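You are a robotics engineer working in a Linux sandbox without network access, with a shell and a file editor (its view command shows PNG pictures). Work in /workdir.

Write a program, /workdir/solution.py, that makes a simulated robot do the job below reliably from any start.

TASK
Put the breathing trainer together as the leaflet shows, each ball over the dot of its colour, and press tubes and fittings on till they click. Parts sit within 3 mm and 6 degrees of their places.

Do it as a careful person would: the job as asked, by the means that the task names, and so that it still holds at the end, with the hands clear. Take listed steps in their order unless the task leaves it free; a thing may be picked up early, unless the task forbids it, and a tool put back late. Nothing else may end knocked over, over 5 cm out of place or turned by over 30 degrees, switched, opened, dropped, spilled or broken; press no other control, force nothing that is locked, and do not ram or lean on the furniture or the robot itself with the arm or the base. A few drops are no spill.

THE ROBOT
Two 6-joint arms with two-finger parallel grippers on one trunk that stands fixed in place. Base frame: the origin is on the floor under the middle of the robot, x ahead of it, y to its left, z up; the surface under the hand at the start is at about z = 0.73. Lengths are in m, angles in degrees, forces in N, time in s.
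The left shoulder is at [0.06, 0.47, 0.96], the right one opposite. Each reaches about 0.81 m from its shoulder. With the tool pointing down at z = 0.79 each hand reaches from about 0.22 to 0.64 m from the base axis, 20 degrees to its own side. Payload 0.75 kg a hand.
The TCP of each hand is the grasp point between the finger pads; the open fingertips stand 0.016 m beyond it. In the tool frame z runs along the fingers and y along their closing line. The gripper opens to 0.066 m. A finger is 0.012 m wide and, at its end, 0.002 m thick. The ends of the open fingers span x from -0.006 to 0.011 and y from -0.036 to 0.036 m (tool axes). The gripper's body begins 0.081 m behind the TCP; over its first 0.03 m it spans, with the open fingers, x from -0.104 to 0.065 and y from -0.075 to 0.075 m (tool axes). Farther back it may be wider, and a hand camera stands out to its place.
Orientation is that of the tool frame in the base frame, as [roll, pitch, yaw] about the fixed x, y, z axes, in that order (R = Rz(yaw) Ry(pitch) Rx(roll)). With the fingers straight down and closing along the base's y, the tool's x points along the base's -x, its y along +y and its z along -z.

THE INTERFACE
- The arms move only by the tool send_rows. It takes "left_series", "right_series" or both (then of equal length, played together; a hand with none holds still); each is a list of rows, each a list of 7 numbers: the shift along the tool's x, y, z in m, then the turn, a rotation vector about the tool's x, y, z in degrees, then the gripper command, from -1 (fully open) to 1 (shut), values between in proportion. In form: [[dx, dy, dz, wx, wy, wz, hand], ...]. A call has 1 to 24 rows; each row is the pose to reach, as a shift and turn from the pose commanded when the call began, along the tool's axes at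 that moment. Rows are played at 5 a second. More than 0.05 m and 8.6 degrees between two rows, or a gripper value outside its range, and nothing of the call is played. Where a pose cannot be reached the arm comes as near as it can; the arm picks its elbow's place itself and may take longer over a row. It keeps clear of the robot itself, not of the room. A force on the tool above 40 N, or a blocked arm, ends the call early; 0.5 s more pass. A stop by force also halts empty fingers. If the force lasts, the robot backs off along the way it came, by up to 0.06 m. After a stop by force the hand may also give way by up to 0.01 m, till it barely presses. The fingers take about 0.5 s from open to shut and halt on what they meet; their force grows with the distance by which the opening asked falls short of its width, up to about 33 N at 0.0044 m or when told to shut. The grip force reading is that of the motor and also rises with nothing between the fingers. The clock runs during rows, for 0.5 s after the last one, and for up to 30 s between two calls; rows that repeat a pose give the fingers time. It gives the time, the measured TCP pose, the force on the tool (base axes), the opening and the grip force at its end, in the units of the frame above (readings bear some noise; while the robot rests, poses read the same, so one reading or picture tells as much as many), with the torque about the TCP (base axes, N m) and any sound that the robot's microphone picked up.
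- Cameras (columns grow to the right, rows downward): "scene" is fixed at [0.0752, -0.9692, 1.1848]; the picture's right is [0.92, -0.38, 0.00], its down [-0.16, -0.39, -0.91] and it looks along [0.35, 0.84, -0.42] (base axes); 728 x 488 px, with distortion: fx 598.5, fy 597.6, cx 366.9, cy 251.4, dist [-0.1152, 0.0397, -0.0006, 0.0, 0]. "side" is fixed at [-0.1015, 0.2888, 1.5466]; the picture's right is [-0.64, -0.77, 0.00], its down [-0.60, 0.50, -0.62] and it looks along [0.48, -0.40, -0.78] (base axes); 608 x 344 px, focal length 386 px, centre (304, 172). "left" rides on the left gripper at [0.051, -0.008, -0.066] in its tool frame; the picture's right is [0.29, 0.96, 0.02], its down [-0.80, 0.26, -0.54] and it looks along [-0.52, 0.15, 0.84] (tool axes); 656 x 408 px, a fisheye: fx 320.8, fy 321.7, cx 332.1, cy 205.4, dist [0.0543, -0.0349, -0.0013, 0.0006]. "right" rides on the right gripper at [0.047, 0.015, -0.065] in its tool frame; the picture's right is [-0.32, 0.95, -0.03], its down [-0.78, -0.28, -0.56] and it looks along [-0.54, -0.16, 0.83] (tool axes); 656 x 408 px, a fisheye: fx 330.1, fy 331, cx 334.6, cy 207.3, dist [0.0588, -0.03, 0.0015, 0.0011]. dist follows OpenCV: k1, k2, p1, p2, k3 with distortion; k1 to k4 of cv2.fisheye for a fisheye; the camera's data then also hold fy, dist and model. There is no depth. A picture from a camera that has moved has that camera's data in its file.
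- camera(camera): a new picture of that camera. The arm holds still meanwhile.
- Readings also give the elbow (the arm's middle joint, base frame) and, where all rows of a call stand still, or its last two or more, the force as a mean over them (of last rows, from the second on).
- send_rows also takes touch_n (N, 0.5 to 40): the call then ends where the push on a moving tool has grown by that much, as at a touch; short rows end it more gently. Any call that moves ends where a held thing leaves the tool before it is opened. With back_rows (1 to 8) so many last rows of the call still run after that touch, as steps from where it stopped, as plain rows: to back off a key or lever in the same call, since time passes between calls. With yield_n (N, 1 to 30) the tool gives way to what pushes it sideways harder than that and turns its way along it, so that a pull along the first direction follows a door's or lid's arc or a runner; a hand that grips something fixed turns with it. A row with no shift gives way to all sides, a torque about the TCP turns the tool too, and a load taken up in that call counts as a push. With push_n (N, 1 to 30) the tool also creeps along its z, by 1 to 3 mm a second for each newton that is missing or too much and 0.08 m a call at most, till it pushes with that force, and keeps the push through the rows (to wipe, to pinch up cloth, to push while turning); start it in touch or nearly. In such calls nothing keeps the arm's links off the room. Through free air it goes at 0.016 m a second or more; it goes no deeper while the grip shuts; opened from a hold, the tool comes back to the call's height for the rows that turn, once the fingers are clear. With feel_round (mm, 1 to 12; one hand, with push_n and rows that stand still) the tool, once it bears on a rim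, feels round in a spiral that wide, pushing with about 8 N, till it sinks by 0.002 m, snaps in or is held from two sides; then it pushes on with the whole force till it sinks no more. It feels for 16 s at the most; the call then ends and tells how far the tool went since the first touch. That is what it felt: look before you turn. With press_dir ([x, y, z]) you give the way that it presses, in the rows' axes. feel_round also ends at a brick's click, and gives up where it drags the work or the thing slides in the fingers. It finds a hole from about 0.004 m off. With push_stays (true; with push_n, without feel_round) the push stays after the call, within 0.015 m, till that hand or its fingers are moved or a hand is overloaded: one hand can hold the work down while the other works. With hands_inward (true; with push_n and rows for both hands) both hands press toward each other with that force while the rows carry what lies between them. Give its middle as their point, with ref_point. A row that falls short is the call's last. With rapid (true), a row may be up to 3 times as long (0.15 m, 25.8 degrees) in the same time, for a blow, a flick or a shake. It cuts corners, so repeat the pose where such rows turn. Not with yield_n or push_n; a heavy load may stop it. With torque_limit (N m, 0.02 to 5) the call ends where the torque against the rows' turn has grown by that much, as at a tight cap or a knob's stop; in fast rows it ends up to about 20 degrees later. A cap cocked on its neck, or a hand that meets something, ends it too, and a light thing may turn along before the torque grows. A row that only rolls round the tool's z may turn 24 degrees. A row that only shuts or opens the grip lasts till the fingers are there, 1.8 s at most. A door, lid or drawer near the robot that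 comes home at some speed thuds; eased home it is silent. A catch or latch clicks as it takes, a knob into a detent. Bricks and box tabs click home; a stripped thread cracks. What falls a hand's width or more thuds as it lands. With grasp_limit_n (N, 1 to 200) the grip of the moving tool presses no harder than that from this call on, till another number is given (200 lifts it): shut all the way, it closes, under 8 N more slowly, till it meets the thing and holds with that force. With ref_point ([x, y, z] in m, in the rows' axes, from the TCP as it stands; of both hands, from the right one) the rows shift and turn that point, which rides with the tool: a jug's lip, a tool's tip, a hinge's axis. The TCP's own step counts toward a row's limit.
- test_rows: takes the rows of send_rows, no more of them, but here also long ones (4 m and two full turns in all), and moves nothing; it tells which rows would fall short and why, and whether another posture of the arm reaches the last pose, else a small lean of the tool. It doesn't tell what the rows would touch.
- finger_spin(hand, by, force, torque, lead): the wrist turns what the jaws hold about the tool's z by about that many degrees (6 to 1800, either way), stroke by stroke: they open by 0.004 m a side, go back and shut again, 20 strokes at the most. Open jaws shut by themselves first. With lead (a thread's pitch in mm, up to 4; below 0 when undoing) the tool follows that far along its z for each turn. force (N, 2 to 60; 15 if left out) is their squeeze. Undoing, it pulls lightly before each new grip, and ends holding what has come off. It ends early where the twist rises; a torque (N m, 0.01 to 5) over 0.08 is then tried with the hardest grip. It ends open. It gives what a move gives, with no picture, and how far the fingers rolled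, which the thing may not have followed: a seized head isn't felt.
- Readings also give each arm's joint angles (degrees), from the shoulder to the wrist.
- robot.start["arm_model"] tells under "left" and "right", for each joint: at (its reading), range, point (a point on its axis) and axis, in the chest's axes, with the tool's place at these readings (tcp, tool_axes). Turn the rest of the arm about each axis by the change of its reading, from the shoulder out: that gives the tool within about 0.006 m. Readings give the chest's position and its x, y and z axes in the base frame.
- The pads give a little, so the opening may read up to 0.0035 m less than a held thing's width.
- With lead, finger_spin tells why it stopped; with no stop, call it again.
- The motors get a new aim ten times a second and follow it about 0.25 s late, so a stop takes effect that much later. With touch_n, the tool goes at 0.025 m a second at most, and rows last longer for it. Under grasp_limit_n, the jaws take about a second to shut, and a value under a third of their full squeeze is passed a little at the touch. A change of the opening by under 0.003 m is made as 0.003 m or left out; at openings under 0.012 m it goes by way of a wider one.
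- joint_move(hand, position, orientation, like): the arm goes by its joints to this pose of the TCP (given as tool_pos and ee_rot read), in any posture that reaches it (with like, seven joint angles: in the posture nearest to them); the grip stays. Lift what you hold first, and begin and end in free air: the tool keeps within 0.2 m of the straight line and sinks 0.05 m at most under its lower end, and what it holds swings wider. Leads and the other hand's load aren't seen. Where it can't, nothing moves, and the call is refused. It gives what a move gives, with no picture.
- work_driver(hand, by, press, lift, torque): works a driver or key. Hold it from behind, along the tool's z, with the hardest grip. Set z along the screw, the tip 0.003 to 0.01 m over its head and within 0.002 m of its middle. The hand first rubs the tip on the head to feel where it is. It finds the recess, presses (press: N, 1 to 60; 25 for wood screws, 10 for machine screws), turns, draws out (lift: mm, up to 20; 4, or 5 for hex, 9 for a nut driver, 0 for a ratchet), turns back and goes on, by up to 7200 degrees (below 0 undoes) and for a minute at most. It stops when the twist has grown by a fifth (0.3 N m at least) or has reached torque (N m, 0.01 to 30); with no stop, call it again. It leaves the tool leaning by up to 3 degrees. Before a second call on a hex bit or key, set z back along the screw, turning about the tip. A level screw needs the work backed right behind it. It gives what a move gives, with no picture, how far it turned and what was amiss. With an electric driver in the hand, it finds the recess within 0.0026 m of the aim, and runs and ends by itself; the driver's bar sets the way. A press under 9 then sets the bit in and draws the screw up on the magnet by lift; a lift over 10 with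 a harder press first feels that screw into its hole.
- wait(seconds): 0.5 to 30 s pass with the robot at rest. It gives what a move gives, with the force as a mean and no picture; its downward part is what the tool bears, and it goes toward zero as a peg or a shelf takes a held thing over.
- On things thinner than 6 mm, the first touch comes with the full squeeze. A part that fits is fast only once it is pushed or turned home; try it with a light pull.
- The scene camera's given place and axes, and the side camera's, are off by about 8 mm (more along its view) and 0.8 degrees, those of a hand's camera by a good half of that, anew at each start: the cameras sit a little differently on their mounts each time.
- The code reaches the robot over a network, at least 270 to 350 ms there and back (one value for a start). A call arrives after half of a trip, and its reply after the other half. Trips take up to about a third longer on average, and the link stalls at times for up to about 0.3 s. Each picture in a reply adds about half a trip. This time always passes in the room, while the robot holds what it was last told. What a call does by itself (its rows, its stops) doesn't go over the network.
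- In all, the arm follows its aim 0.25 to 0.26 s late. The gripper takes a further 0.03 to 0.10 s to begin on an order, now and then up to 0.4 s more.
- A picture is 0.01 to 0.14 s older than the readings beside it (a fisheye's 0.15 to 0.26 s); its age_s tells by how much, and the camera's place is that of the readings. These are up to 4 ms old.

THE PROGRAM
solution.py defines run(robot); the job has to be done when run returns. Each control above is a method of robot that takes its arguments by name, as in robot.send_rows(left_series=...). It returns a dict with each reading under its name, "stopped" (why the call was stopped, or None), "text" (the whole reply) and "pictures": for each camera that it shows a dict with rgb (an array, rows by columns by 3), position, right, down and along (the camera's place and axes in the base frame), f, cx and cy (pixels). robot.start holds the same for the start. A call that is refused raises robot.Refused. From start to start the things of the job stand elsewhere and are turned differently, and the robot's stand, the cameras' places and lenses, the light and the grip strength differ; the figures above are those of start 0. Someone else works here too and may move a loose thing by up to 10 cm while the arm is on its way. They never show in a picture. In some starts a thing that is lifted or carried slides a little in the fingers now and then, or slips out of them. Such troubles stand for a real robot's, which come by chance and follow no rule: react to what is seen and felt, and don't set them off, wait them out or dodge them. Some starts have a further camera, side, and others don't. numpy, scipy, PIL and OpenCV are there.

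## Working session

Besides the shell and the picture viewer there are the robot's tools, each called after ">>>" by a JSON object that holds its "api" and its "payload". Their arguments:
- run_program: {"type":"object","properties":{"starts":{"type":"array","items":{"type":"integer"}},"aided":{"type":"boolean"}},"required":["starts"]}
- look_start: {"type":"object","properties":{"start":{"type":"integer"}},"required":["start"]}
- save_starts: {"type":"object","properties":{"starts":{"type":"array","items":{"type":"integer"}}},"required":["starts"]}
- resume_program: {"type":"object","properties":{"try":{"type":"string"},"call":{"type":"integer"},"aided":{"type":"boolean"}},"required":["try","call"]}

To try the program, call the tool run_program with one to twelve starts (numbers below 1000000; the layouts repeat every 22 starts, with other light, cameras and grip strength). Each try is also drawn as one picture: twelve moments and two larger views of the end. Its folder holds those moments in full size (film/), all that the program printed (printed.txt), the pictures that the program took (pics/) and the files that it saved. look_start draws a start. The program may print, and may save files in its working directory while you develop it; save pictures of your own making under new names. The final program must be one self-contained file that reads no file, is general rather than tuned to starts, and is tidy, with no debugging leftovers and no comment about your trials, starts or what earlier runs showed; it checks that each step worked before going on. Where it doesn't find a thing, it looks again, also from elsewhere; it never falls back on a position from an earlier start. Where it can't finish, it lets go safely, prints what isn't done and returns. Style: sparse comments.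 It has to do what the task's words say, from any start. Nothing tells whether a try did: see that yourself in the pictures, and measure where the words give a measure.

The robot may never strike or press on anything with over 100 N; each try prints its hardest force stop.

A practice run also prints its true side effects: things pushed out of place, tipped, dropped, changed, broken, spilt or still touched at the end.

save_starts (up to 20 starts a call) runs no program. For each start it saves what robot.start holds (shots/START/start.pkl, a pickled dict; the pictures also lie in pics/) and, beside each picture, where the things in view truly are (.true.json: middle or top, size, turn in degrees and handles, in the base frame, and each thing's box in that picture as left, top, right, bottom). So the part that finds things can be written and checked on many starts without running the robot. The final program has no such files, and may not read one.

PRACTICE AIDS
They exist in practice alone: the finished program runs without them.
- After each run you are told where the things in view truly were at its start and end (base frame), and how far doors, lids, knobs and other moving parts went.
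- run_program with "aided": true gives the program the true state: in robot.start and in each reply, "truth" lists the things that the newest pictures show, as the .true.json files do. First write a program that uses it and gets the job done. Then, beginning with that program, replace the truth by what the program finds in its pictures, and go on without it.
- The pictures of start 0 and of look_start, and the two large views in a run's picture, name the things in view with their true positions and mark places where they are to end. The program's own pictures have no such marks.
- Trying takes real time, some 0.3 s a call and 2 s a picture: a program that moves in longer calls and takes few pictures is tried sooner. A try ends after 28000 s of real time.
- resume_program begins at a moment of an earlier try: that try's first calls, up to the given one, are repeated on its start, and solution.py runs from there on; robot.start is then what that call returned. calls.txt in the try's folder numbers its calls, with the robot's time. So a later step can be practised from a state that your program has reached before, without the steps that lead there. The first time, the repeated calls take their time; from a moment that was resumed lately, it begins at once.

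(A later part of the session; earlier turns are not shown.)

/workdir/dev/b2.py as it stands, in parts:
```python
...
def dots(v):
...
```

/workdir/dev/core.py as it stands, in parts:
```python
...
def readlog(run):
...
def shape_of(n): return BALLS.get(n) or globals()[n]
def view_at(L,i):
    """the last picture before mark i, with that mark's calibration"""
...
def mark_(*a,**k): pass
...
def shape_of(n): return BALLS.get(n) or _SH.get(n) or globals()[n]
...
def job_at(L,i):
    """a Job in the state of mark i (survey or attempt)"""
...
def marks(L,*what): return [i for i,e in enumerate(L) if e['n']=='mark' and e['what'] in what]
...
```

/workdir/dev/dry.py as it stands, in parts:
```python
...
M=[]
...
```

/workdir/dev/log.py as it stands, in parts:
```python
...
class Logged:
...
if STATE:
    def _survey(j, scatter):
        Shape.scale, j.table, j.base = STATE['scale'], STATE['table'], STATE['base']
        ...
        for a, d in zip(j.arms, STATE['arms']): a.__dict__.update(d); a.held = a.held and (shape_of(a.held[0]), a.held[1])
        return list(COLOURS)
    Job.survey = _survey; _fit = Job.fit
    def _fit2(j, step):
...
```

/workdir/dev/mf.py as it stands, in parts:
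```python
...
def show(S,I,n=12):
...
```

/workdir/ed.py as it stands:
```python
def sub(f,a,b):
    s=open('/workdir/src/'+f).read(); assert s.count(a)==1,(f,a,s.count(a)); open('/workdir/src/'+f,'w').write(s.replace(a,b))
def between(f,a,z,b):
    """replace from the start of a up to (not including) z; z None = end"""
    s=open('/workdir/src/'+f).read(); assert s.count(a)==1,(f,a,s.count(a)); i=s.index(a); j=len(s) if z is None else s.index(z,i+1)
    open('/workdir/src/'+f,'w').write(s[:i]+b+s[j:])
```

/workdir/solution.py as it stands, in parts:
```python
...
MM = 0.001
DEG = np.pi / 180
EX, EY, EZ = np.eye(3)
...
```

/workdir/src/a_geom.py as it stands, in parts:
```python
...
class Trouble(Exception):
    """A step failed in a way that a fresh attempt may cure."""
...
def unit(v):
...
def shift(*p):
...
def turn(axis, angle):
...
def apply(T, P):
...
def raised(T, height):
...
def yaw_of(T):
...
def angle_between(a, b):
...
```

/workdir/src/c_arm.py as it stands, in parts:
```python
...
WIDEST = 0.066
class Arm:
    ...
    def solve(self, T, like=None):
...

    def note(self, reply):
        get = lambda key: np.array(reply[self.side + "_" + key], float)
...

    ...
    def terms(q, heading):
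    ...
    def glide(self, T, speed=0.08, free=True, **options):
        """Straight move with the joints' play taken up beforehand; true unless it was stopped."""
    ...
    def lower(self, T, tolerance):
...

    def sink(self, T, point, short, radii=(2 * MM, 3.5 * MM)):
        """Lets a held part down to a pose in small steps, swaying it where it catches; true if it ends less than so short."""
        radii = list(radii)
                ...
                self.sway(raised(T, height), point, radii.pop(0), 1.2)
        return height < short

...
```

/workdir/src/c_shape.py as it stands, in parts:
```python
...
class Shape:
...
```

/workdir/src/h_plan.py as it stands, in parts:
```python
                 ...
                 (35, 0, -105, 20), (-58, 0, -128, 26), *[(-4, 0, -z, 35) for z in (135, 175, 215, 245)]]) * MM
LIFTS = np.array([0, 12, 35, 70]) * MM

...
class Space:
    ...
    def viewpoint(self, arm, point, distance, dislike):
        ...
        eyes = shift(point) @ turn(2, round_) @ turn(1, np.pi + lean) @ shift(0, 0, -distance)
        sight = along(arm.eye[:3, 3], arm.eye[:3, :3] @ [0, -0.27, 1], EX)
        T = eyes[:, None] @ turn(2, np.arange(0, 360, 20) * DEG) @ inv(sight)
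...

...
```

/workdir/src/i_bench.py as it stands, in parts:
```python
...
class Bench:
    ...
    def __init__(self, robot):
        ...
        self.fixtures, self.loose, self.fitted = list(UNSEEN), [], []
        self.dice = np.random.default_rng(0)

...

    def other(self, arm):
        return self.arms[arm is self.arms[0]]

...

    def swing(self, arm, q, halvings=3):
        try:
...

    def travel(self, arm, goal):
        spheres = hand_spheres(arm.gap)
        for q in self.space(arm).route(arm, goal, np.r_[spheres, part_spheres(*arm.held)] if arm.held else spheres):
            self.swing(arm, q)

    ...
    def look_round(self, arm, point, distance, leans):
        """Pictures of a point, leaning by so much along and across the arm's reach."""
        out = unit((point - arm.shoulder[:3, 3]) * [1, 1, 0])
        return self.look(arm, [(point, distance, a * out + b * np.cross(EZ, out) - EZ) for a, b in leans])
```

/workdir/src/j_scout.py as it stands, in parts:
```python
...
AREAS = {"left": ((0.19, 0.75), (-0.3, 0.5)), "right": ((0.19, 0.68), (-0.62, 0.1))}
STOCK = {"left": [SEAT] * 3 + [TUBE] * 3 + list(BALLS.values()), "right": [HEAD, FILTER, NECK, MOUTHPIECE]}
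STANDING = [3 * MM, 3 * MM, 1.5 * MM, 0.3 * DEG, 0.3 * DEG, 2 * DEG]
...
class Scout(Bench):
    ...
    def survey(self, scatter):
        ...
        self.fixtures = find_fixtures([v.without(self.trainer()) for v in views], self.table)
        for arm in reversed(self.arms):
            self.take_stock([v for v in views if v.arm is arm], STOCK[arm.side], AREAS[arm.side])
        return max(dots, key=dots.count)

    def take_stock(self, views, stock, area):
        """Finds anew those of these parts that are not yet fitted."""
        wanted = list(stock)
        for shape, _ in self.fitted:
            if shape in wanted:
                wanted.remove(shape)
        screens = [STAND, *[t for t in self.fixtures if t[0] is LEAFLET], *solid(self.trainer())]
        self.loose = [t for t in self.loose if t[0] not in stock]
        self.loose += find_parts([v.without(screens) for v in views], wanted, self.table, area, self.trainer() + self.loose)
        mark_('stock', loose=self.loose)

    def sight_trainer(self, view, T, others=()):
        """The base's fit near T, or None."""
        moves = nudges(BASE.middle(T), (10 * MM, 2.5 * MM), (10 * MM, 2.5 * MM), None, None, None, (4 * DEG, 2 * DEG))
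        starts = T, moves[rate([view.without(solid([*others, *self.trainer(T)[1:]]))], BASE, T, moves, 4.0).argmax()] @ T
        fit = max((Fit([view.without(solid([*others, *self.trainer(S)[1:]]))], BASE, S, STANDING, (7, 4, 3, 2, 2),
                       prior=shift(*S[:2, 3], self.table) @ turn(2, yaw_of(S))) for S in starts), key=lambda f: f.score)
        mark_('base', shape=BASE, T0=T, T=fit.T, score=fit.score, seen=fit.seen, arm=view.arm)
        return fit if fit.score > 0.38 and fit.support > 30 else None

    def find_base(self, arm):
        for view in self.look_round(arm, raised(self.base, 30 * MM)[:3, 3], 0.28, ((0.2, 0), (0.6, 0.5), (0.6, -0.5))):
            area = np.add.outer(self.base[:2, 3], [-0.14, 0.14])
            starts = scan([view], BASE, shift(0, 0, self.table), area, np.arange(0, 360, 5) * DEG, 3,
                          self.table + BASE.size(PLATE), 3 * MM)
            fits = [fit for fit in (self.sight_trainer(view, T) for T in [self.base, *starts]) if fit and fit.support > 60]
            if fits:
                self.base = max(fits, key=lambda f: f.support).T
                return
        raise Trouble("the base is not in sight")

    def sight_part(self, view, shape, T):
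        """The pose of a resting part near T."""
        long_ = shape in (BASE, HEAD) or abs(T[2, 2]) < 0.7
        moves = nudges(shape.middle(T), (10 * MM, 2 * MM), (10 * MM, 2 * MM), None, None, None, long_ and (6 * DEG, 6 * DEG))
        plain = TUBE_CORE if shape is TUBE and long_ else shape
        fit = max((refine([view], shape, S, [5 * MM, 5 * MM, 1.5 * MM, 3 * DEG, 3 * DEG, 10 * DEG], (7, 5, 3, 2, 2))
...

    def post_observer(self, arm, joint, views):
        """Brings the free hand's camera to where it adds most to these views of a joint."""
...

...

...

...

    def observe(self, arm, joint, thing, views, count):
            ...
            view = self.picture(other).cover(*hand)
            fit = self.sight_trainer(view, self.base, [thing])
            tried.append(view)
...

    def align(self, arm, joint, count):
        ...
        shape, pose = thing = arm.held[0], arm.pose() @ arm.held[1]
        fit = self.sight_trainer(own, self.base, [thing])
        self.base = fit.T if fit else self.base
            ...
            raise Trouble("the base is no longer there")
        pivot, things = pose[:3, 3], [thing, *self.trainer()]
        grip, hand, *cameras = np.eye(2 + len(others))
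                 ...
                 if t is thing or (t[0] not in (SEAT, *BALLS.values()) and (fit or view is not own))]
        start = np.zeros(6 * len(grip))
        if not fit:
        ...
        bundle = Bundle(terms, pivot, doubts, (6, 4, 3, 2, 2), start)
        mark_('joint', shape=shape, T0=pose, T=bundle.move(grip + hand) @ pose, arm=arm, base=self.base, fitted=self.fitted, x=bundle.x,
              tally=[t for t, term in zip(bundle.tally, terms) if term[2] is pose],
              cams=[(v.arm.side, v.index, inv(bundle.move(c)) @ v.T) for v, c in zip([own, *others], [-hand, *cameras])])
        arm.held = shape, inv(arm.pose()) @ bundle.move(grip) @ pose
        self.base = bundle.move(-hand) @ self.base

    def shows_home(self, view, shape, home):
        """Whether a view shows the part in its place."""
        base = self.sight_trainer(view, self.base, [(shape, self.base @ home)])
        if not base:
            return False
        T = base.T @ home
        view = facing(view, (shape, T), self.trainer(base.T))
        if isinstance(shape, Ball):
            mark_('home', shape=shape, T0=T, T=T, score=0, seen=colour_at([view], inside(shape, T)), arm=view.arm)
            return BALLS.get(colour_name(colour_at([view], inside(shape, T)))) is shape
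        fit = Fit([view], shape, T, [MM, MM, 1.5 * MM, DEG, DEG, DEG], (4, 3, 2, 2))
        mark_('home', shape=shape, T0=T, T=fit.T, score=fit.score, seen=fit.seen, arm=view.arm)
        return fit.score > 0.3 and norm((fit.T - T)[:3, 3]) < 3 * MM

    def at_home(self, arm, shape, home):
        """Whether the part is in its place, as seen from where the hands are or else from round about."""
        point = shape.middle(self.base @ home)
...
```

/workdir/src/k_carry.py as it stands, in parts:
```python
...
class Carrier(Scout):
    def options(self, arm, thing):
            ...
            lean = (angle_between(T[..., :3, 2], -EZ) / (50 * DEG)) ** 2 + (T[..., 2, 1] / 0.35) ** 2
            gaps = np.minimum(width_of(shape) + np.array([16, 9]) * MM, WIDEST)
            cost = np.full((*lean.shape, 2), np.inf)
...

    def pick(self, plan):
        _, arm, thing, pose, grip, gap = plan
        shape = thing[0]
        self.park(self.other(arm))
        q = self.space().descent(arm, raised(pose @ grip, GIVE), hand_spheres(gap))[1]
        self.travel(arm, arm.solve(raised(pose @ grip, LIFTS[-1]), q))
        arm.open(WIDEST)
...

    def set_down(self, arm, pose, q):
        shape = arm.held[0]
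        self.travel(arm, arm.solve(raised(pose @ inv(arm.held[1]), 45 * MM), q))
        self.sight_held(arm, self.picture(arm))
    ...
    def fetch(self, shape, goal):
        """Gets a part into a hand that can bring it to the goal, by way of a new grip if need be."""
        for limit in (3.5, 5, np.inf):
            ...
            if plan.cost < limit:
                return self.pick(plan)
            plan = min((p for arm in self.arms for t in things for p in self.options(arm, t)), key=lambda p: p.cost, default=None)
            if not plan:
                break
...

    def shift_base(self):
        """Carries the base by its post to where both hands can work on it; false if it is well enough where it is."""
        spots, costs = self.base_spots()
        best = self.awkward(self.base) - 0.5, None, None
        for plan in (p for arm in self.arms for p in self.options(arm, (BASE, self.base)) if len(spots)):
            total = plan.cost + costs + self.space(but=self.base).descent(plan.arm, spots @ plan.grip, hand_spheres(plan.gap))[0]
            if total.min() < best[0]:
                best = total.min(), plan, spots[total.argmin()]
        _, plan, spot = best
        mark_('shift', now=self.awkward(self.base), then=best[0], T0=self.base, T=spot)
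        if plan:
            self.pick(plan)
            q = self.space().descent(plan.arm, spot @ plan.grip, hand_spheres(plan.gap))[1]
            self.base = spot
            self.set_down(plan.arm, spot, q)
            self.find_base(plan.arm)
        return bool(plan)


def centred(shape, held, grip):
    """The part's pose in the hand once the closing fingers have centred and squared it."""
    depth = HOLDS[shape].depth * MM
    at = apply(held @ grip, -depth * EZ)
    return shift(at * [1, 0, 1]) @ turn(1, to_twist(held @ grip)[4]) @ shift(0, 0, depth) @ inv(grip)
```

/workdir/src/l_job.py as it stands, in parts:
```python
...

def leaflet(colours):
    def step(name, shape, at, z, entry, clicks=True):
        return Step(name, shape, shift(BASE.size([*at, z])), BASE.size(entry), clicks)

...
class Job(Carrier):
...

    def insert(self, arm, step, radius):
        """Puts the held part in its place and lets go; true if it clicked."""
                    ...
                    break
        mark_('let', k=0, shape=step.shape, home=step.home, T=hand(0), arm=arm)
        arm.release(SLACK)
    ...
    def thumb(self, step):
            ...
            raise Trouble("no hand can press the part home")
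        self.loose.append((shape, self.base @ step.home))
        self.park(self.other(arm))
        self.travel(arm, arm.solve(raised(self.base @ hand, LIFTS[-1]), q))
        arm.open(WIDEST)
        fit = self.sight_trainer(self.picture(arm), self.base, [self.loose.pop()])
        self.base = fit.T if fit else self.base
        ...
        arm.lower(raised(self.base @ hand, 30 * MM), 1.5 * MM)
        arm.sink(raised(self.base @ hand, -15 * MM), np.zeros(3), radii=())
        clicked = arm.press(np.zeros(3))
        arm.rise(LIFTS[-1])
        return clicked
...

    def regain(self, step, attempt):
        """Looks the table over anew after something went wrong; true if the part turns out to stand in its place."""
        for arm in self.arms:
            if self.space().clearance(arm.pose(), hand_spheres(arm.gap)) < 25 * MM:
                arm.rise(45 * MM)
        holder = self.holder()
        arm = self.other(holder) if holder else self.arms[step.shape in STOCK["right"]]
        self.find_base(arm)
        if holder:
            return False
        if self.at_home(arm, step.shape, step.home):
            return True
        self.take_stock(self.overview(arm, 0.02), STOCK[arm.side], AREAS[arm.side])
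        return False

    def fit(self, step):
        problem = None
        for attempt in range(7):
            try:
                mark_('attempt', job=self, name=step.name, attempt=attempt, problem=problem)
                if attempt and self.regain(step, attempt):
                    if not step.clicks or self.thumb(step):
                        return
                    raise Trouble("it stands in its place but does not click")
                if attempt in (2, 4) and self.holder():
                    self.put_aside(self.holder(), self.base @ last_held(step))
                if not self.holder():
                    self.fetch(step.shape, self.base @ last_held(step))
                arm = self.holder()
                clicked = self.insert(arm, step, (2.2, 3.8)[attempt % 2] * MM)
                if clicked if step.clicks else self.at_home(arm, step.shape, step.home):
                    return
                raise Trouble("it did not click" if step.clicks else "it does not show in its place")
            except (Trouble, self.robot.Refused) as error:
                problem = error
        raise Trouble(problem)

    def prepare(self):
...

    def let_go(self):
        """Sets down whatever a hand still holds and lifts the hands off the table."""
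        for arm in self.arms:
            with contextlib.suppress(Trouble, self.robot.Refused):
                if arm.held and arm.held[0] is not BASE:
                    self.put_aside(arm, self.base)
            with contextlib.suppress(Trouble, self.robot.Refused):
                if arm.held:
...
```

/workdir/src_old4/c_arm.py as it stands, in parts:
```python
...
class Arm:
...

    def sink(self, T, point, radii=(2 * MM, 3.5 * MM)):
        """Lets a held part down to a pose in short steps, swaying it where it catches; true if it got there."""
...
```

```bash
cd /workdir && python - <<'E'
from ed import *
# ---- planner
sub('h_plan.py','LIFTS = np.array','SIGHT = np.array([0, -0.27, 1])\nLIFTS = np.array')
sub('h_plan.py','arm.eye[:3, :3] @ [0, -0.27, 1]','arm.eye[:3, :3] @ SIGHT')
sub('i_bench.py','halvings=3','halvings=4')
sub('i_bench.py','''        self.dice = np''','''        self.shunned = []
        self.dice = np''')
sub('i_bench.py','''        out = unit((point - arm.shoulder[:3, 3]) * [1, 1, 0])
        return self.look(arm, [(point, distance, a * out + b * np.cross(EZ, out) - EZ) for a, b in leans])''','''        return self.look(arm, [(point, distance, arm.outward(point, *lean) - EZ) for lean in leans])''')
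sub('c_arm.py','''    def note(self''','''    def outward(self, point, ahead, across):
        """A level vector given along and across the reach to a point."""
        out = unit((point - self.shoulder[:3, 3]) * [1, 1, 0])
        return ahead * out + across * np.cross(EZ, out)

    def note(self''')

# ---- scout
between('j_scout.py','        for arm in reversed(self.arms):','    def post_observer','''        for arm in reversed(self.arms):
            missing = self.take_stock([v for v in views if v.arm is arm], STOCK[arm.side], AREAS[arm.side])
            for _ in range(2):
                missing = missing and self.take_stock(self.overview(arm, 0.03), missing, AREAS[arm.side])
        return max(dots, key=dots.count)

    def unfitted(self, shape):
        return sum(stock.count(shape) for stock in STOCK.values()) - sum(s is shape for s, _ in self.fitted)

    def take_stock(self, views, shapes, area):
        """Finds the loose parts of these shapes anew; gives the shapes of which some do not show."""
        wanted = [shape for shape in dict.fromkeys(shapes) for _ in range(self.unfitted(shape))]
        screens = [STAND, *[t for t in self.fixtures if t[0] is LEAFLET], *solid(self.trainer())]
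        rest = [t for t in self.loose if t[0] not in shapes]
        self.loose = rest + find_parts([v.without(screens) for v in views], wanted, self.table, area, self.trainer() + rest, self.loose)
        mark_('stock', loose=self.loose)
        return [shape for shape in shapes if sum(s is shape for s, _ in self.loose) < self.unfitted(shape)]

    def assembly(self):
        return Assembly([(BASE, np.eye(4)), *self.fitted], [SEAT, *BALLS.values()])

    def sight_trainer(self, view, T):
        """The trainer's fit near T, or None."""
        shape = self.assembly()
        moves = nudges(BASE.middle(T), (12 * MM, 3 * MM), (12 * MM, 3 * MM), None, None, None, (6 * DEG, 2 * DEG))
        fit = max((Fit([view], shape, S, STANDING, (7, 4, 3, 2, 2), prior=shift(*S[:2, 3], self.table) @ turn(2, yaw_of(S)))
                   for S in (T, moves[rate([view], shape, T, moves, 4.0).argmax()] @ T)), key=lambda f: f.score)
        mark_('base', shape=BASE, T0=T, T=fit.T, score=fit.score, seen=fit.seen, arm=view.arm, fitted=self.fitted)
        return fit if fit.score > 0.38 and fit.support > 30 else None

    def find_base(self, arm):
        levels = [PLATE] + [134] * (not self.unfitted(HEAD))
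        for view in self.look_round(arm, raised(self.base, 50 * MM)[:3, 3], 0.3, ((0.2, 0), (0.6, 0.5), (0.6, -0.5))):
            area = np.add.outer(self.base[:2, 3], [-0.14, 0.14])
            starts = [T for z in levels for T in scan([view], self.assembly(), shift(0, 0, self.table), area,
                                                      np.arange(0, 360, 5) * DEG, 3, self.table + BASE.size(z), 3 * MM)]
            fits = [fit for fit in (self.sight_trainer(view, T) for T in [self.base, *starts]) if fit and fit.support > 60]
            if any(fit.score > 0.47 for fit in fits):
                self.base = max(fits, key=lambda f: f.score).T
                return
        raise Trouble("the base is not in sight")

    def sight_part(self, view, shape, T):
        """The pose of a resting part near T."""
        if view.shows(apply(T, shape.size(shape.corners))).mean() < 0.35:
            return T
        long_ = shape in (BASE, HEAD) or abs(T[2, 2]) < 0.7
        moves = nudges(shape.middle(T), (10 * MM, 2 * MM), (10 * MM, 2 * MM), None, None, None, long_ and (6 * DEG, 3 * DEG))
        fits = [refine([view], shape, S, [5 * MM, 5 * MM, 1.5 * MM, 2 * DEG, 2 * DEG, 10 * DEG])
                for S in (T, moves[rate([view], shape, T, moves, 3.0).argmax()] @ T)]
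        fit = fits[int(fits[1].score > fits[0].score + 0.03)]
        mark_('sight', shape=shape, T0=T, T=fit.T, score=fit.score, seen=fit.seen, arm=view.arm)
        if fit.score < (0.2 if shape is SEAT else 0.27):
            raise Trouble("the part is no longer there")
        return levelled(shape, fit.T)

    def sight_held(self, arm, view):
        """Updates how the part lies in the fingers, where it may have slid or swivelled."""
        shape, held = arm.held
        view, pivot = view.riding(), -HOLDS[shape].depth * MM * EZ

        def settled(T):
            bundle = Bundle([(view, shape, T, [1])], pivot, [2 * grip_doubt(shift(-pivot), shape, T)], (9, 6, 4, 3, 2, 2))
            return bundle.score, bundle.move([1]) @ T

        score, T = first = settled(held)
        slides = nudges(pivot, (12 * MM, 2 * MM), None, (12 * MM, 2 * MM), None, (24 * DEG, 3 * DEG), None)
        for twist in sorted(nudges(pivot, None, None, None, (5 * DEG, 5 * DEG), None, (5 * DEG, 5 * DEG)), key=np.trace)[::-1]:
            other = settled(slides[rate([view], shape, twist @ held, slides, 4.0).argmax()] @ twist @ held)
            if other[0] > max(score, 1.15 * first[0] + 0.05):
                score, T = other
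            if score > 0.35:
                break
        mark_('held', shape=shape, T0=held, T=T, score=score, seen=round(first[0], 2), arm=arm)
        if score > 0.22:
            arm.held = shape, T

''')
sub('j_scout.py','fit = self.sight_trainer(view, self.base, [thing])','fit = self.sight_trainer(view.without(solid([thing])), self.base)')
sub('j_scout.py','fit = self.sight_trainer(own, self.base, [thing])','fit = self.sight_trainer(own.without(solid([thing])), self.base)')
between('j_scout.py','        pivot, things = pose[:3, 3]','        start = np.zeros','''        pivot, terms = pose[:3, 3], []
        grip, hand, *cameras = np.eye(2 + len(others))
        for view, camera in zip([own, *others], [-hand, *cameras]):
            terms.append((facing(view, thing, self.trainer()), *thing, camera + grip + hand))
            if fit or view is not own:
                terms.append((view.without(solid([thing])), self.assembly(), self.base, camera))
''')
between('j_scout.py',"        mark_('joint'",'        arm.held = shape, inv','''        mark_('joint', shape=shape, T0=pose, T=bundle.move(grip + hand) @ pose, arm=arm, base=self.base, fitted=self.fitted, x=bundle.x, after=bundle.move(-hand) @ self.base, tally=[t for t, term in zip(bundle.tally, terms) if term[2] is pose], cams=[(v.arm.side, v.index, inv(bundle.move(c)) @ v.T) for v, c in zip([own, *others], [-hand, *cameras])])
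''')
between('j_scout.py','    def shows_home','    def at_home','''    def shows_home(self, view, shape, home):
        """Whether a view shows the part in its place."""
        base = self.sight_trainer(view.without(solid([(shape, self.base @ home)])), self.base)
        if not base:
            return False
        T = base.T @ home
        view = facing(view, (shape, T), self.trainer(base.T))
        if isinstance(shape, Ball):
            mark_('home', shape=shape, T0=T, T=T, score=0, seen=colour_at([view], inside(shape, T)), arm=view.arm)
            return BALLS.get(colour_name(colour_at([view], inside(shape, T)))) is shape
        fit = Fit([view], shape, raised(T, 2 * MM), [MM, MM, 2 * MM, DEG, DEG, DEG], (5, 3, 2, 2))
        score = tube_score([view], fit.T) if shape is TUBE else fit.score
        mark_('home', shape=shape, T0=T, T=fit.T, score=score, seen=fit.seen, arm=view.arm)
        return score > 0.3 and norm((fit.T - T)[:3, 3] * [1, 1, 0.5]) < 3.5 * MM

''')

# ---- carry
sub('k_carry.py','''            gaps = np.minimum''','''            for S in self.shunned:
                lean += 1.5 * np.exp(-np.square((T - S) * [1.2, 1.2, 1.2, 40]).sum((-1, -2)))
            gaps = np.minimum''')
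between('k_carry.py','    def pick(','    def set_down','''    def vantage(self, arm, hand, point):
        """The pose above a grip from which the camera has a point best in view."""
        moves = nudges(np.zeros(3), (60 * MM, 15 * MM), (60 * MM, 15 * MM), (15 * MM, 15 * MM), None, None, None)
        T = moves @ raised(hand, LIFTS[-1])
        cost = (angle_between(apply(inv(T @ arm.eye), point[None])[:, 0], SIGHT) / (14 * DEG)) ** 2
        cost += np.square(moves[:, :3, 3] / (45 * MM)).sum(1)
        cost += np.minimum(self.space().descent(arm, T, hand_spheres(WIDEST), np.array([-12, 0]) * MM)[0], 1000)
        return T[cost.argmin()] if cost.min() < 1000 else raised(hand, LIFTS[-1])

    def pick(self, plan):
        _, arm, thing, pose, grip, gap = plan
        shape = thing[0]
        self.park(self.other(arm))
        self.shunned.append(pose @ grip)
        q = self.space().descent(arm, raised(pose @ grip, GIVE), hand_spheres(gap))[1]
        self.travel(arm, arm.solve(self.vantage(arm, pose @ grip, shape.middle(pose)), q))
        arm.open(WIDEST)
        pose = self.sight_part(self.picture(arm), shape, pose)
        arm.open(gap)
        self.travel(arm, arm.solve(raised(pose @ grip, 32 * MM)))
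        pose = self.sight_part(self.picture(arm), shape, pose)
        arm.lower(raised(pose @ grip, 16 * MM), 1.5 * MM)
        for _ in range(2):
            arm.glide(pose @ grip, free=False, touch_n=9)
            miss = (arm.pose() - pose @ grip)[:3, 3]
            if not 2.2 * MM < norm(miss) < 5 * MM:
                break
        mark_('down', T=pose @ grip, arm=arm)
        if norm(miss) > 5 * MM:
            raise Trouble("something is in the way of the fingers")
        held = centred(shape, inv(arm.pose()) @ pose, grip)
        arm.open(0)
        mark_('shut', arm=arm)
        if not 0.55 * width_of(shape) < arm.gap < width_of(shape) + 3 * MM:
            arm.open(gap)
            raise Trouble("the grip missed")
        arm.held, self.handled = (shape, held), True
        self.loose = [t for t in self.loose if t is not thing]
        self.shunned.pop()
        arm.rise(LIFTS[-1])
        self.sight_held(arm, self.picture(arm))

''')
sub('i_bench.py','self.shunned = []','self.shunned, self.handled = [], False')
sub('i_bench.py','''        spheres = hand_spheres(arm.gap)
''','''        if not np.isfinite(goal).all():
            raise Trouble("out of reach")
        spheres = hand_spheres(arm.gap)
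''')

# ---- job
between('l_job.py','    def insert(','        mark_(\'let\'','''    def insert(self, arm, step):
        """Puts the held part in its place and lets go; true if it clicked."""
        joint, clicks = raised(step.home, step.entry)[:3, 3], arm.clicks
        goal = self.approach(arm, step, joint)
        gap = arm.gap

        def hand(height, offset=(0, 0)):
            T = raised(self.base @ goal @ inv(arm.held[1]), height)
            return shift(arm.outward(T[:3, 3], *offset)) @ T

        if isinstance(step.shape, Ball):
            arm.lower(hand(14 * MM), 3 * MM)
            self.align(arm, joint, 1)
            arm.lower(hand(0), 1.5 * MM)
        else:
            arm.lower(hand(step.entry + 9 * MM), 3 * MM)
            for k, offset in enumerate(PECKS):
                self.align(arm, joint, 3 if k == 1 else 2)
                arm.lower(hand(step.entry + 2.5 * MM, offset), 0.8 * MM)
                mark_('peck', k=k, shape=step.shape, home=step.home, T=hand(0, offset), arm=arm)
                if arm.sink(hand(0, offset), arm.held[1][:3, 3], min(6 * MM, step.entry - 3.5 * MM)) or arm.clicks > clicks:
                    break
                mark_('stuck', k=k, shape=step.shape, home=step.home, T=hand(0, offset), arm=arm)
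                arm.rise(step.entry + 10 * MM - (arm.pose() - hand(0))[2, 3])
                if k == len(PECKS) - 1 or arm.gap < gap - 1.3 * MM:
                    self.put_aside(arm, self.base @ goal)
                    raise Trouble("the part does not go on")
            mark_('sunk', k=k, shape=step.shape, home=step.home, T=hand(0, offset), arm=arm)
            for k in range(3 * step.clicks):
                if k:
                    self.align(arm, joint, 2)
                    arm.glide(hand(0), speed=0.015, free=False)
                    arm.sway(hand(0), arm.held[1][:3, 3], 1.5 * MM, 5)
                if arm.clicks > clicks or arm.press(arm.held[1][:3, 3]):
                    break
''')
sub('l_job.py','''

def leaflet(''','''
# Where to try a part, along and across the arm's reach; a hand that bears down slides outward.
PECKS = np.array([(-0.5, 0), (-1.8, 0), (-0.8, 2), (-0.8, -2), (1.5, 0), (-3.2, 1.5), (-3.2, -1.5)]) * MM


def leaflet(''')
sub('l_job.py','''        fit = self.sight_trainer(self.picture(arm), self.base, [self.loose.pop()])''','''        fit = self.sight_trainer(self.picture(arm), self.base)''')
sub('l_job.py','''        self.loose.append((shape, self.base @ step.home))
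        self.park(self.other(arm))
        self.travel(arm, arm.solve(raised(self.base @ hand, LIFTS[-1]), q))
''','''        self.park(self.other(arm))
        self.travel(arm, arm.solve(raised(self.base @ hand, LIFTS[-1]), q))
''')
sub('l_job.py','''        arm.sink(raised(self.base @ hand, -15 * MM), np.zeros(3), radii=())
        clicked = arm.press(np.zeros(3))
''','''        clicked = not arm.sink(raised(self.base @ hand, -10 * MM), np.zeros(3), 3 * MM, radii=()) and arm.press(np.zeros(3))
        mark_('let', k=9, shape=step.shape, home=step.home, T=self.base @ hand, arm=arm)
''')
between('l_job.py','    def regain(','    def let_go','''    def back_off(self):
        for arm in self.arms:
            if self.space().clearance(arm.pose(), hand_spheres(arm.gap)) < 25 * MM:
                arm.rise(45 * MM)

    def search(self, step, attempt, point):
        """Looks the table over anew, and closely round a point; true if the part turns out to stand in its place."""
        arm = self.arms[step.shape in STOCK["right"]]
        views = self.overview(arm, 0.01 * min(attempt, 4))
        views += self.look_round(arm, np.r_[point[:2], self.table], 0.28, self.dice.normal((0.2, 0), 0.3, (2, 2)))
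        if step.shape not in self.take_stock(views, STOCK[arm.side], AREAS[arm.side]):
            return False
        if self.handled and self.at_home(arm, step.shape, step.home):
            return True
        other = self.other(arm)
        self.take_stock(views + self.overview(other, 0.01 * min(attempt, 4)), [step.shape], TABLE)
        return False

    def fit(self, step):
        problem, self.handled = None, False
        for attempt in range(8):
            try:
                mark_('attempt', job=self, name=step.name, attempt=attempt, problem=problem)
                if attempt:
                    arm = self.holder() or min(self.arms, key=lambda a: a.pose()[2, 3])
                    point = arm.pose()[:3, 3]
                    self.back_off()
                    self.find_base(self.other(arm) if arm.held else arm)
                    if arm.held and attempt % 3 == 0:
                        self.put_aside(arm, self.base @ last_held(step))
                    elif not arm.held and self.search(step, attempt, point):
                        if not step.clicks or self.thumb(step):
                            return
                        raise Trouble("it stands in its place but does not click")
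                    if not arm.held and self.awkward(self.base) > self.settled + 2:
                        self.shift_base()
                if not self.holder():
                    self.fetch(step.shape, self.base @ last_held(step))
                arm = self.holder()
                clicked = self.insert(arm, step)
                if (clicked or self.thumb(step)) if step.clicks else self.at_home(arm, step.shape, step.home):
                    return
                raise Trouble("it did not click" if step.clicks else "it does not show in its place")
            except (Trouble, self.robot.Refused) as error:
                problem = error
        raise Trouble(problem)

    def prepare(self):
        """Surveys the table and brings the base within reach; gives the colours of its dots."""
        for attempt in range(4):
            try:
                colours = self.survey(0.03 * bool(attempt))
                mark_('survey', job=self)
                self.shift_base()
                return colours
            except (Trouble, self.robot.Refused) as error:
                problem = error
                mark_('note', text=str(error))
                self.let_go()
        raise Trouble(problem)

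''')
E
```

```text
(no output)
```

```bash
cd /workdir && python - <<'E'
from ed import *
sub('j_scout.py','STOCK = {','TABLE = (0.19, 0.8), (-0.62, 0.56)\nSTOCK = {')
between('k_carry.py','    def shift_base(','def centred','''    def shift_base(self):
        """Carries the base by its post to where both hands can work on it, unless it is well enough where it is."""
        spots, costs = self.base_spots()
        best = self.awkward(self.base) - 0.7, None, None
        for plan in (p for arm in self.arms for p in self.options(arm, (BASE, self.base)) if len(spots)):
            space = Space(self.table, self.fixtures + self.loose)
            total = plan.cost + costs + space.descent(plan.arm, spots @ plan.grip, hand_spheres(plan.gap))[0]
            if total.min() < best[0]:
                best = total.min(), plan, spots[total.argmin()]
        _, plan, spot = best
        mark_('shift', now=self.awkward(self.base), then=best[0], T0=self.base, T=spot)
        if plan:
            try:
                self.pick(plan)
                self.set_down(plan.arm, spot, space.descent(plan.arm, spot @ plan.grip, hand_spheres(plan.gap))[1])
            finally:
                self.base = shift(*(plan.arm.pose() @ inv(plan.grip))[:2, 3], self.table) @ turn(2, yaw_of(spot))
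                self.put_down_here(plan.arm)
            self.find_base(plan.arm)
        self.settled = self.awkward(self.base)

    def put_down_here(self, arm):
        if arm.held:
            lowest = apply(arm.pose(), part_spheres(*arm.held)[:, :3])[:, 2].min()
            arm.glide(raised(arm.pose(), self.table - lowest), free=False, touch_n=9)
            arm.release(2 * SLACK)
            arm.rise(LIFTS[-1])


''')
sub('k_carry.py','''        arm.rise(LIFTS[-1])
        self.sight_held(arm, self.picture(arm))
''','''        arm.rise(40 * MM)
        self.sight_held(arm, self.picture(arm))
''')
sub('k_carry.py','45 * MM), q))','35 * MM), q))')
sub('i_bench.py','self.shunned, self.handled = [], False','self.shunned, self.handled, self.settled = [], False, 0')
sub('i_bench.py','''    def other(self''','''    def clicks(self):
        return sum(arm.clicks for arm in self.arms)

    def other(self''')
s=open('src/l_job.py').read().replace('arm.clicks','self.clicks()'); open('src/l_job.py','w').write(s)
sub('l_job.py','''        self.park(self.other(arm))
        self.travel(arm, arm.solve(raised(self.base @ hand, LIFTS[-1]), q))
        arm.open(WIDEST)
        fit = self.sight_trainer(self.picture(arm), self.base)
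''','''        self.fitted.append((shape, raised(step.home, MM)))
        try:
            self.park(self.other(arm))
            self.travel(arm, arm.solve(raised(self.base @ hand, LIFTS[-1]), q))
            arm.open(WIDEST)
            fit = self.sight_trainer(self.picture(arm), self.base)
        finally:
            self.fitted.pop()
''')
sub('l_job.py','''        for arm in self.arms:
            if self.space().clearance''','''        for arm in self.arms * 2:
            if self.space().clearance''')
between('l_job.py','    def fit(','    def prepare','''    def regain(self, step, attempt):
        """Gets its bearings after something went wrong; true if the part turns out to stand in its place."""
        arm = self.holder() or min(self.arms, key=lambda a: a.pose()[2, 3])
        point = arm.pose()[:3, 3]
        self.back_off()
        self.find_base(self.other(arm) if arm.held else arm)
        if not arm.held and self.search(step, attempt, point):
            return True
        astray = self.awkward(self.base) > self.settled + 2 and self.unfitted(HEAD)
        if arm.held and (astray or attempt % 3 == 0):
            self.put_aside(arm, self.base @ last_held(step))
        if astray:
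            self.shift_base()
        return False

    def fit(self, step):
        problem, clicks, self.handled = None, self.clicks(), False
        for attempt in range(8):
            try:
                mark_('attempt', job=self, name=step.name, attempt=attempt, problem=problem)
                if step.clicks and self.clicks() > clicks:
                    if self.holder():
                        self.holder().release(SLACK)
                    return self.back_off()
                if not attempt or not self.regain(step, attempt):
                    arm = self.holder() or self.fetch(step.shape, self.base @ last_held(step))
                    self.insert(arm, step)
                    if not step.clicks and not self.at_home(arm, step.shape, step.home):
                        raise Trouble("it does not show in its place")
                if not step.clicks or self.clicks() > clicks or self.thumb(step):
                    return
                raise Trouble("it does not click")
            except (Trouble, self.robot.Refused) as error:
                problem = error
        raise Trouble(problem)

''')
sub('l_job.py','"""Puts the held part in its place and lets go; true if it clicked."""','"""Puts the held part in its place, presses it home if it has to click, and lets go."""')
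sub('l_job.py','''        arm.rise(LIFTS[-1])
        return self.clicks() > clicks
''','''        arm.rise(LIFTS[-1])
''')
sub('k_carry.py','''                return self.pick(plan)
''','''                self.pick(plan)
                return plan.arm
''')
sub('k_carry.py','"""Gets a part into a hand that can bring it to the goal, by way of a new grip if need be."""','"""Gets a part into a hand that can bring it to the goal, by way of a new grip if need be; gives that arm."""')
between('l_job.py','''            with contextlib.suppress(Trouble, self.robot.Refused):
                if arm.held:
''','\n\ndef run','''            with contextlib.suppress(Trouble, self.robot.Refused):
                self.put_down_here(arm)
                self.back_off()
''')
s=open('dev/log.py').read()
s=s.replace("def _survey(j, scatter):","def _survey(j):").replace("Job.survey = _survey","Job.prepare = _survey").replace("        return list(COLOURS)","        j.settled = j.awkward(j.base); return list(COLOURS)")
open('dev/log.py','w').write(s)
E
sed -n '/def thumb/,$p' src/l_job.py; cat dev/dry.py dev/fake.py | head -80
```

```text
    def thumb(self, step):
        """Presses a part that stands in its place home from above, with the fingers shut; true if it clicked."""
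        shape = step.shape
        top = self.base @ raised(step.home, shape.size(shape.height) - 22 * MM * (shape is TUBE))
        T = top @ turn(2, np.arange(0, 360, 15) * DEG)[:, None] @ turn(1, np.pi + np.arange(-40, 41, 10) * DEG)
        choices = []
        for arm in self.arms:
            cost, q = self.space().descent(arm, T, hand_spheres(0))
            cost += (angle_between(T[..., :3, 2], -EZ) / (20 * DEG)) ** 2
            best = np.unravel_index(cost.argmin(), cost.shape)
            choices.append((cost[best], arm, inv(self.base) @ T[best], q[best]))
        cost, arm, hand, q = min(choices, key=lambda c: c[0])
        if not np.isfinite(cost):
            raise Trouble("no hand can press the part home")
        self.fitted.append((shape, raised(step.home, MM)))
        try:
            self.park(self.other(arm))
            self.travel(arm, arm.solve(raised(self.base @ hand, LIFTS[-1]), q))
            arm.open(WIDEST)
            fit = self.sight_trainer(self.picture(arm), self.base)
        finally:
            self.fitted.pop()
        self.base = fit.T if fit else self.base
        arm.open(0)
        arm.lower(raised(self.base @ hand, 30 * MM), 1.5 * MM)
        clicked = not arm.sink(raised(self.base @ hand, -10 * MM), np.zeros(3), 3 * MM, radii=()) and arm.press(np.zeros(3))
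        mark_('let', k=9, shape=step.shape, home=step.home, T=self.base @ hand, arm=arm)
        arm.rise(LIFTS[-1])
        return clicked

    def holder(self):
        return next((arm for arm in self.arms if arm.held), None)

    def back_off(self):
        for arm in self.arms * 2:
            if self.space().clearance(arm.pose(), hand_spheres(arm.gap)) < 25 * MM:
                arm.rise(45 * MM)

    def search(self, step, attempt, point):
        """Looks the table over anew, and closely round a point; true if the part turns out to stand in its place."""
        arm = self.arms[step.shape in STOCK["right"]]
        views = self.overview(arm, 0.01 * min(attempt, 4))
        views += self.look_round(arm, np.r_[point[:2], self.table], 0.28, self.dice.normal((0.2, 0), 0.3, (2, 2)))
        if step.shape not in self.take_stock(views, STOCK[arm.side], AREAS[arm.side]):
            return False
        if self.handled and self.at_home(arm, step.shape, step.home):
            return True
        other = self.other(arm)
        self.take_stock(views + self.overview(other, 0.01 * min(attempt, 4)), [step.shape], TABLE)
        return False

    def regain(self, step, attempt):
        """Gets its bearings after something went wrong; true if the part turns out to stand in its place."""
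        arm = self.holder() or min(self.arms, key=lambda a: a.pose()[2, 3])
        point = arm.pose()[:3, 3]
        self.back_off()
        self.find_base(self.other(arm) if arm.held else arm)
        if not arm.held and self.search(step, attempt, point):
            return True
        astray = self.awkward(self.base) > self.settled + 2 and self.unfitted(HEAD)
        if arm.held and (astray or attempt % 3 == 0):
            self.put_aside(arm, self.base @ last_held(step))
        if astray:
            self.shift_base()
        return False

    def fit(self, step):
        problem, clicks, self.handled = None, self.clicks(), False
        for attempt in range(8):
            try:
                mark_('attempt', job=self, name=step.name, attempt=attempt, problem=problem)
                if step.clicks and self.clicks() > clicks:
                    if self.holder():
                        self.holder().release(SLACK)
                    return self.back_off()
                if not attempt or not self.regain(step, attempt):
                    arm = self.holder() or self.fetch(step.shape, self.base @ last_held(step))
                    self.insert(arm, step)
                    if not step.clicks and not self.at_home(arm, step.shape, step.home):
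                        raise Trouble("it does not show in its place")
                if not step.clicks or self.clicks() > clicks or self.thumb(step):
                    return
                raise Trouble("it does not click")
            except (Trouble, self.robot.Refused) as error:
                problem = error
        raise Trouble(problem)

    def prepare(self):
        """Surveys the table and brings the base within reach; gives the colours of its dots."""
        for attempt in range(4):
            try:
                colours = self.survey(0.03 * bool(attempt))
                mark_('survey', job=self)
                self.shift_base()
                return colours
            except (Trouble, self.robot.Refused) as error:
                problem = error
                mark_('note', text=str(error))
                self.let_go()
        raise Trouble(problem)

    def let_go(self):
        """Sets down whatever a hand still holds and lifts the hands off the table."""
        for arm in self.arms:
            with contextlib.suppress(Trouble, self.robot.Refused):
                if arm.held and arm.held[0] is not BASE:
                    self.put_aside(arm, self.base)
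            with contextlib.suppress(Trouble, self.robot.Refused):
                self.put_down_here(arm)
                self.back_off()


def run(robot):
    job = Job(robot)
    steps = leaflet(COLOURS)
    try:
        steps = leaflet(job.prepare())
        for step in steps:
            job.fit(step)
            job.fitted.append((step.shape, step.home))
        print("The trainer is put together.")
    except Trouble as problem:
        print(f"Not fitted: {', '.join(step.name for step in steps[len(job.fitted):])} ({problem}).")
        job.let_go()
    for arm in job.arms:
        with contextlib.suppress(Trouble, robot.Refused):
            job.park(arm)
exec(open("core.py").read())
import lay,traceback
from multiprocessing import Pool
M=[]
def mark_(n,**k): M.append((n,k))
def name_of(shape): return next(k for k,v in [*globals().items(),*BALLS.items()] if v is shape)
class Fake:
    class Refused(Exception): pass
    def __init__(s,n): s.start=pickle.load(open('/workdir/shots/%d/start.pkl'%n,'rb')); s.r=dict(s.start); s.n=0
def play(a,commands,**k):
    a.command=commands[-1]; a.q=a.command+a.lag(a.command,a.heading); a.gap=(1-a.jaw)/2*WIDEST
    if a.jaw>.99: a.gap=a.want
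    return True
Arm.play=play; Arm.learn=lambda *a:None
def swing(a,q): a.q=q; a.command=q-a.lag(q,a.heading); a.robot.n+=1
Arm.swing=swing
def press(a,p): a.clicks+=1; return True
Arm.press=press
class V:
    def __init__(s,a): s.T=a.pose()@a.eye
def align(s,arm,joint,count):
    if count>1 and s.parked(s.other(arm)):
        s.post_observer(arm,apply(s.base,joint),[V(arm)])
        if s.parked(s.other(arm)): mark_('note',text='NOWATCH')
Job.picture=lambda s,a:V(a); Job.sight_part=lambda s,v,shape,T:T; Job.align=align; Job.sight_held=lambda *a:None; Job.find_base=lambda *a:None; Job.at_home=lambda *a:True
def regain(*a): raise KeyError
Job.regain=regain
_pick=Job.pick
def pick(s,plan): plan.arm.want=width_of(plan.thing[0])-.002; mark_('pick',plan=plan); _pick(s,plan)
Job.pick=pick
def world(job,n,seed):
    tr=lay.truth(n); b=[t for t in tr if 'base' in t['name']][0]; Shape.scale=b['size'][0]/.18; job.table=b['foot_top_z'][0]; rng=np.random.default_rng(seed*100+n)
    job.base=shift(*b['centre'][:2],job.table)@turn(2,b['yaw']*DEG); job.fixtures=[]
    for sh,nm in zip(BOARDS,('white tube board','grey fittings board')):
        job.fixtures+=[(sh,shift(*t['centre'][:2],job.table)@turn(2,(t['yaw']+90)*DEG)) for t in tr if t['name']==nm][:1]
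    job.fixtures.append((LEAFLET,shift(b['centre'][0]+.19,b['centre'][1]-.06,job.table)@turn(2,-np.pi/2)@turn(0,60*DEG)@shift(0,.1485,0)))
    for t in tr:
        if t['name'] in KINDS:
            sh=KINDS[t['name']]; R=turn(2,(t['yaw']+rng.uniform(0,360)*(t['tilt']>45))*DEG)@(lying(sh,0) if t['tilt']>45 and not isinstance(sh,Ball) else np.eye(4))
            job.loose.append((sh,shift(t['centre']-sh.middle(R))@R))
def one(a):
    n,seed=a; M.clear(); job=Job(Fake(n)); t0=time.time(); out='%2d '%n
    try:
        out+='v%d '%sum(len(job.overview(a,0)) for a in job.arms); world(job,n,seed)
        for _ in range(2):
            if not job.shift_base(): break
        sh=[k for m,k in M if m=='shift']; out+='>'.join('%.1f'%k['now'] for k in sh)+' (%.2f %.2f %d) '%(*job.base[:2,3],yaw_of(job.base)/DEG)
        for step in leaflet(COLOURS):
            M.clear(); out+=' '+name_of(step.shape)[0]
            if any(t[0] is step.shape for t in job.loose):
                try: job.fit(step)
                except KeyError: out+='FAIL(%s)'%M[-1][1]['problem']; job.arms[0].held=job.arms[1].held=None
                for m,k in M:
                    if m=='choose': out+='%.1f'%k['cost']
                    if m=='aside': out+='[A%.1f]'%k['cost']
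                    if m=='note': out+=k['text']
                    if m=='pick' and step.shape in(TUBE,NECK,MOUTHPIECE): p=k['plan']; out+='%s%d'%(p.arm.side[0],np.round(angle_between(p.grip[:3,2],-EZ)/DEG/10))
            job.fitted.append((step.shape,step.home))
    except Trouble as e: out+='TROUBLE %s %s'%(e,[f.name for f in traceback.extract_tb(e.__traceback__)][1:])
    return out+' n%d t%d'%(job.robot.n,time.time()-t0)
if __name__=='__main__':
    for r in Pool(2).imap(one,[(n,int(sys.argv[1])) for n in (map(int,sys.argv[2:]) if sys.argv[2:] else range(22))]): print(r)
import pickle,sys,numpy as np
sys.path.insert(0,'/workdir')
class Fake:
    class Refused(Exception): pass
    def __init__(s,n):
        from lay import truth
        s.start=pickle.load(open('/workdir/shots/%d/start.pkl'%n,'rb')); s.start['truth']=truth(n); s.r=dict(s.start)
    def joint_move(s,hand,position,orientation,like):
        s.r[hand+'_tool_pos']=position; s.r[hand+'_ee_rot']=orientation; s.r[hand+'_joint angles']=like; print(hand,np.round(position,2),np.round(like)); return s.r
    def wait(s,**k): return s.r
    def camera(s,**k): return s.r
if __name__=='__main__':
    import solution; solution.main(Fake(int(sys.argv[1])))
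```

```bash
cd /workdir && python - <<'E'
from ed import *
sub('k_carry.py','''            try:
                self.pick(plan)
''','''            self.pick(plan)
            try:
''')
sub('k_carry.py','shift(*(plan.arm.pose() @ inv(plan.grip))[:2, 3], self.table) @ turn(2, yaw_of(spot))','self.on_table(plan.arm.pose() @ inv(plan.grip))')
sub('j_scout.py','prior=shift(*S[:2, 3], self.table) @ turn(2, yaw_of(S)))','prior=self.on_table(S))')
sub('i_bench.py','''    def clicks(self''','''    def on_table(self, T):
        return shift(*T[:2, 3], self.table) @ turn(2, yaw_of(T))

    def clicks(self''')
sub('l_job.py','''        clicked = not arm.sink(raised(self.base @ hand, -10 * MM), np.zeros(3), 3 * MM, radii=()) and arm.press(np.zeros(3))
''','''        met = 3 * MM < arm.sink(raised(self.base @ hand, -10 * MM), np.zeros(3), radii=()) < 20 * MM
        clicked = met and arm.press(np.zeros(3))
''')
sub('c_arm.py','def sink(self, T, point, short, radii','def sink(self, T, point, radii')
sub('c_arm.py','true if it ends less than so short','gives how far above it ends')
sub('c_arm.py','return height < short','return height')
sub('l_job.py','arm.held[1][:3, 3], min(6 * MM, step.entry - 3.5 * MM)) or','arm.held[1][:3, 3]) < min(6 * MM, step.entry - 3.5 * MM) or')
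E
cd dev; sed -i 's/        for _ in range(2):\n            if not job.shift_base(): break//' dry.py; python - <<'E'
s=open('dry.py').read().replace("""        for _ in range(2):
            if not job.shift_base(): break
""","        job.shift_base()\n"); open('dry.py','w').write(s)
E
cat > t18.py <<'E'
# trainer sightings offline
from core import *
import core
from multiprocessing import Pool
cv2.setNumThreads(1); np.set_printoptions(precision=1)
def one(run):
    L=readlog(run); A=marks(L,'attempt'); out={}; M=[]; core.mark_=lambda n,**k:M.append(k); seen=set(); t0=time.time()
    for i in marks(L,'base'):
        if i<A[0]: continue
        a=max(k for k in A if k<i); j=job_at(L,a); v=view_at(L,i); m=L[i]
        if v.i in seen: continue
        seen.add(v.i); h=[k for k in marks(L,'held') if a<k<i]; let=[k for k in marks(L,'let') if a<k<i]
        if h and not let:
            q=L[h[-1]]; v=v.without(solid([(shape_of(q['shape']),q['pose']@q['T'])]))
            if q['side']!=m['side']: v=v.cover(*[apply(q['pose'], P) for P in (*finger_hulls(q['gap']), PALM[:10, :3] * [1.8, 1.3, 0.9])])
        j.sight_trainer(v,m['T0']); k=M[-1]; d=norm(BASE.middle(k['T'])-BASE.middle(m['T']))*1e3
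        out.setdefault(len(j.fitted),[]).append('%d/%d%s'%(k['score']*100,k['seen'],'(d%.0f was %d/%d)'%(d,m['score']*100,m['seen']) if d>1.2 else ''))
    return '\n'.join('%s n%d %s'%(run[-3:],n,' '.join(o[:12])) for n,o in out.items() if n>3)+' %.2f'%((time.time()-t0)/len(seen))
for r in Pool(2).map(one,['018_start222','018_start225']): print(r)
E
OMP_NUM_THREADS=1 python t18.py
```

```text
222 n4 59/261 65/280 76/356 62/276 75/356 69/396 62/276 70/398 63/282 70/399
222 n5 63/438 63/448 73/355 64/439 73/356 65/429
222 n6 62/480 62/483 58/470 67/497
222 n7 62/473 63/473 60/469
222 n8 62/471 60/467 61/437
222 n9 9/62(d16 was 0/0) 54/438 57/22 55/437 55/393
222 n10 74/313(d1 was 82/230) 74/277 0/0 0/0
222 n11 58/234 61/213 51/451
222 n12 57/160 59/163(d2 was 54/21) 51/299 55/385 24/158(d17 was 44/31) 22/383(d4 was 67/67) 26/314(d14 was 43/81) 26/314(d14 was 46/81) 56/171(d6 was 37/19) 32/316(d7 was 41/94) 48/481(d1 was 50/87) 0.16
225 n4 60/284 59/283 81/355
225 n5 53/390 55/375 74/370
225 n6 61/391 60/413 67/367 65/490
225 n7 56/485 51/436 57/497 61/511
225 n8 58/466 52/401 61/503
225 n9 1/34(d16 was 0/0) 62/420 2/25(d13 was 0/0) 63/403 62/408
225 n10 68/301(d1 was 77/217) 71/250 0/0 0/0
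225 n11 60/121 61/381 54/150 61/370 63/372
225 n12 52/132(d2 was 49/23) 51/255 58/145 48/248 72/235(d1 was 80/65) 17/166(d7 was 33/28) 35/234(d12 was 48/48) 20/308(d4 was 49/90) 23/303(d8 was 47/84) 19/334(d4 was 46/96) 0.17
```

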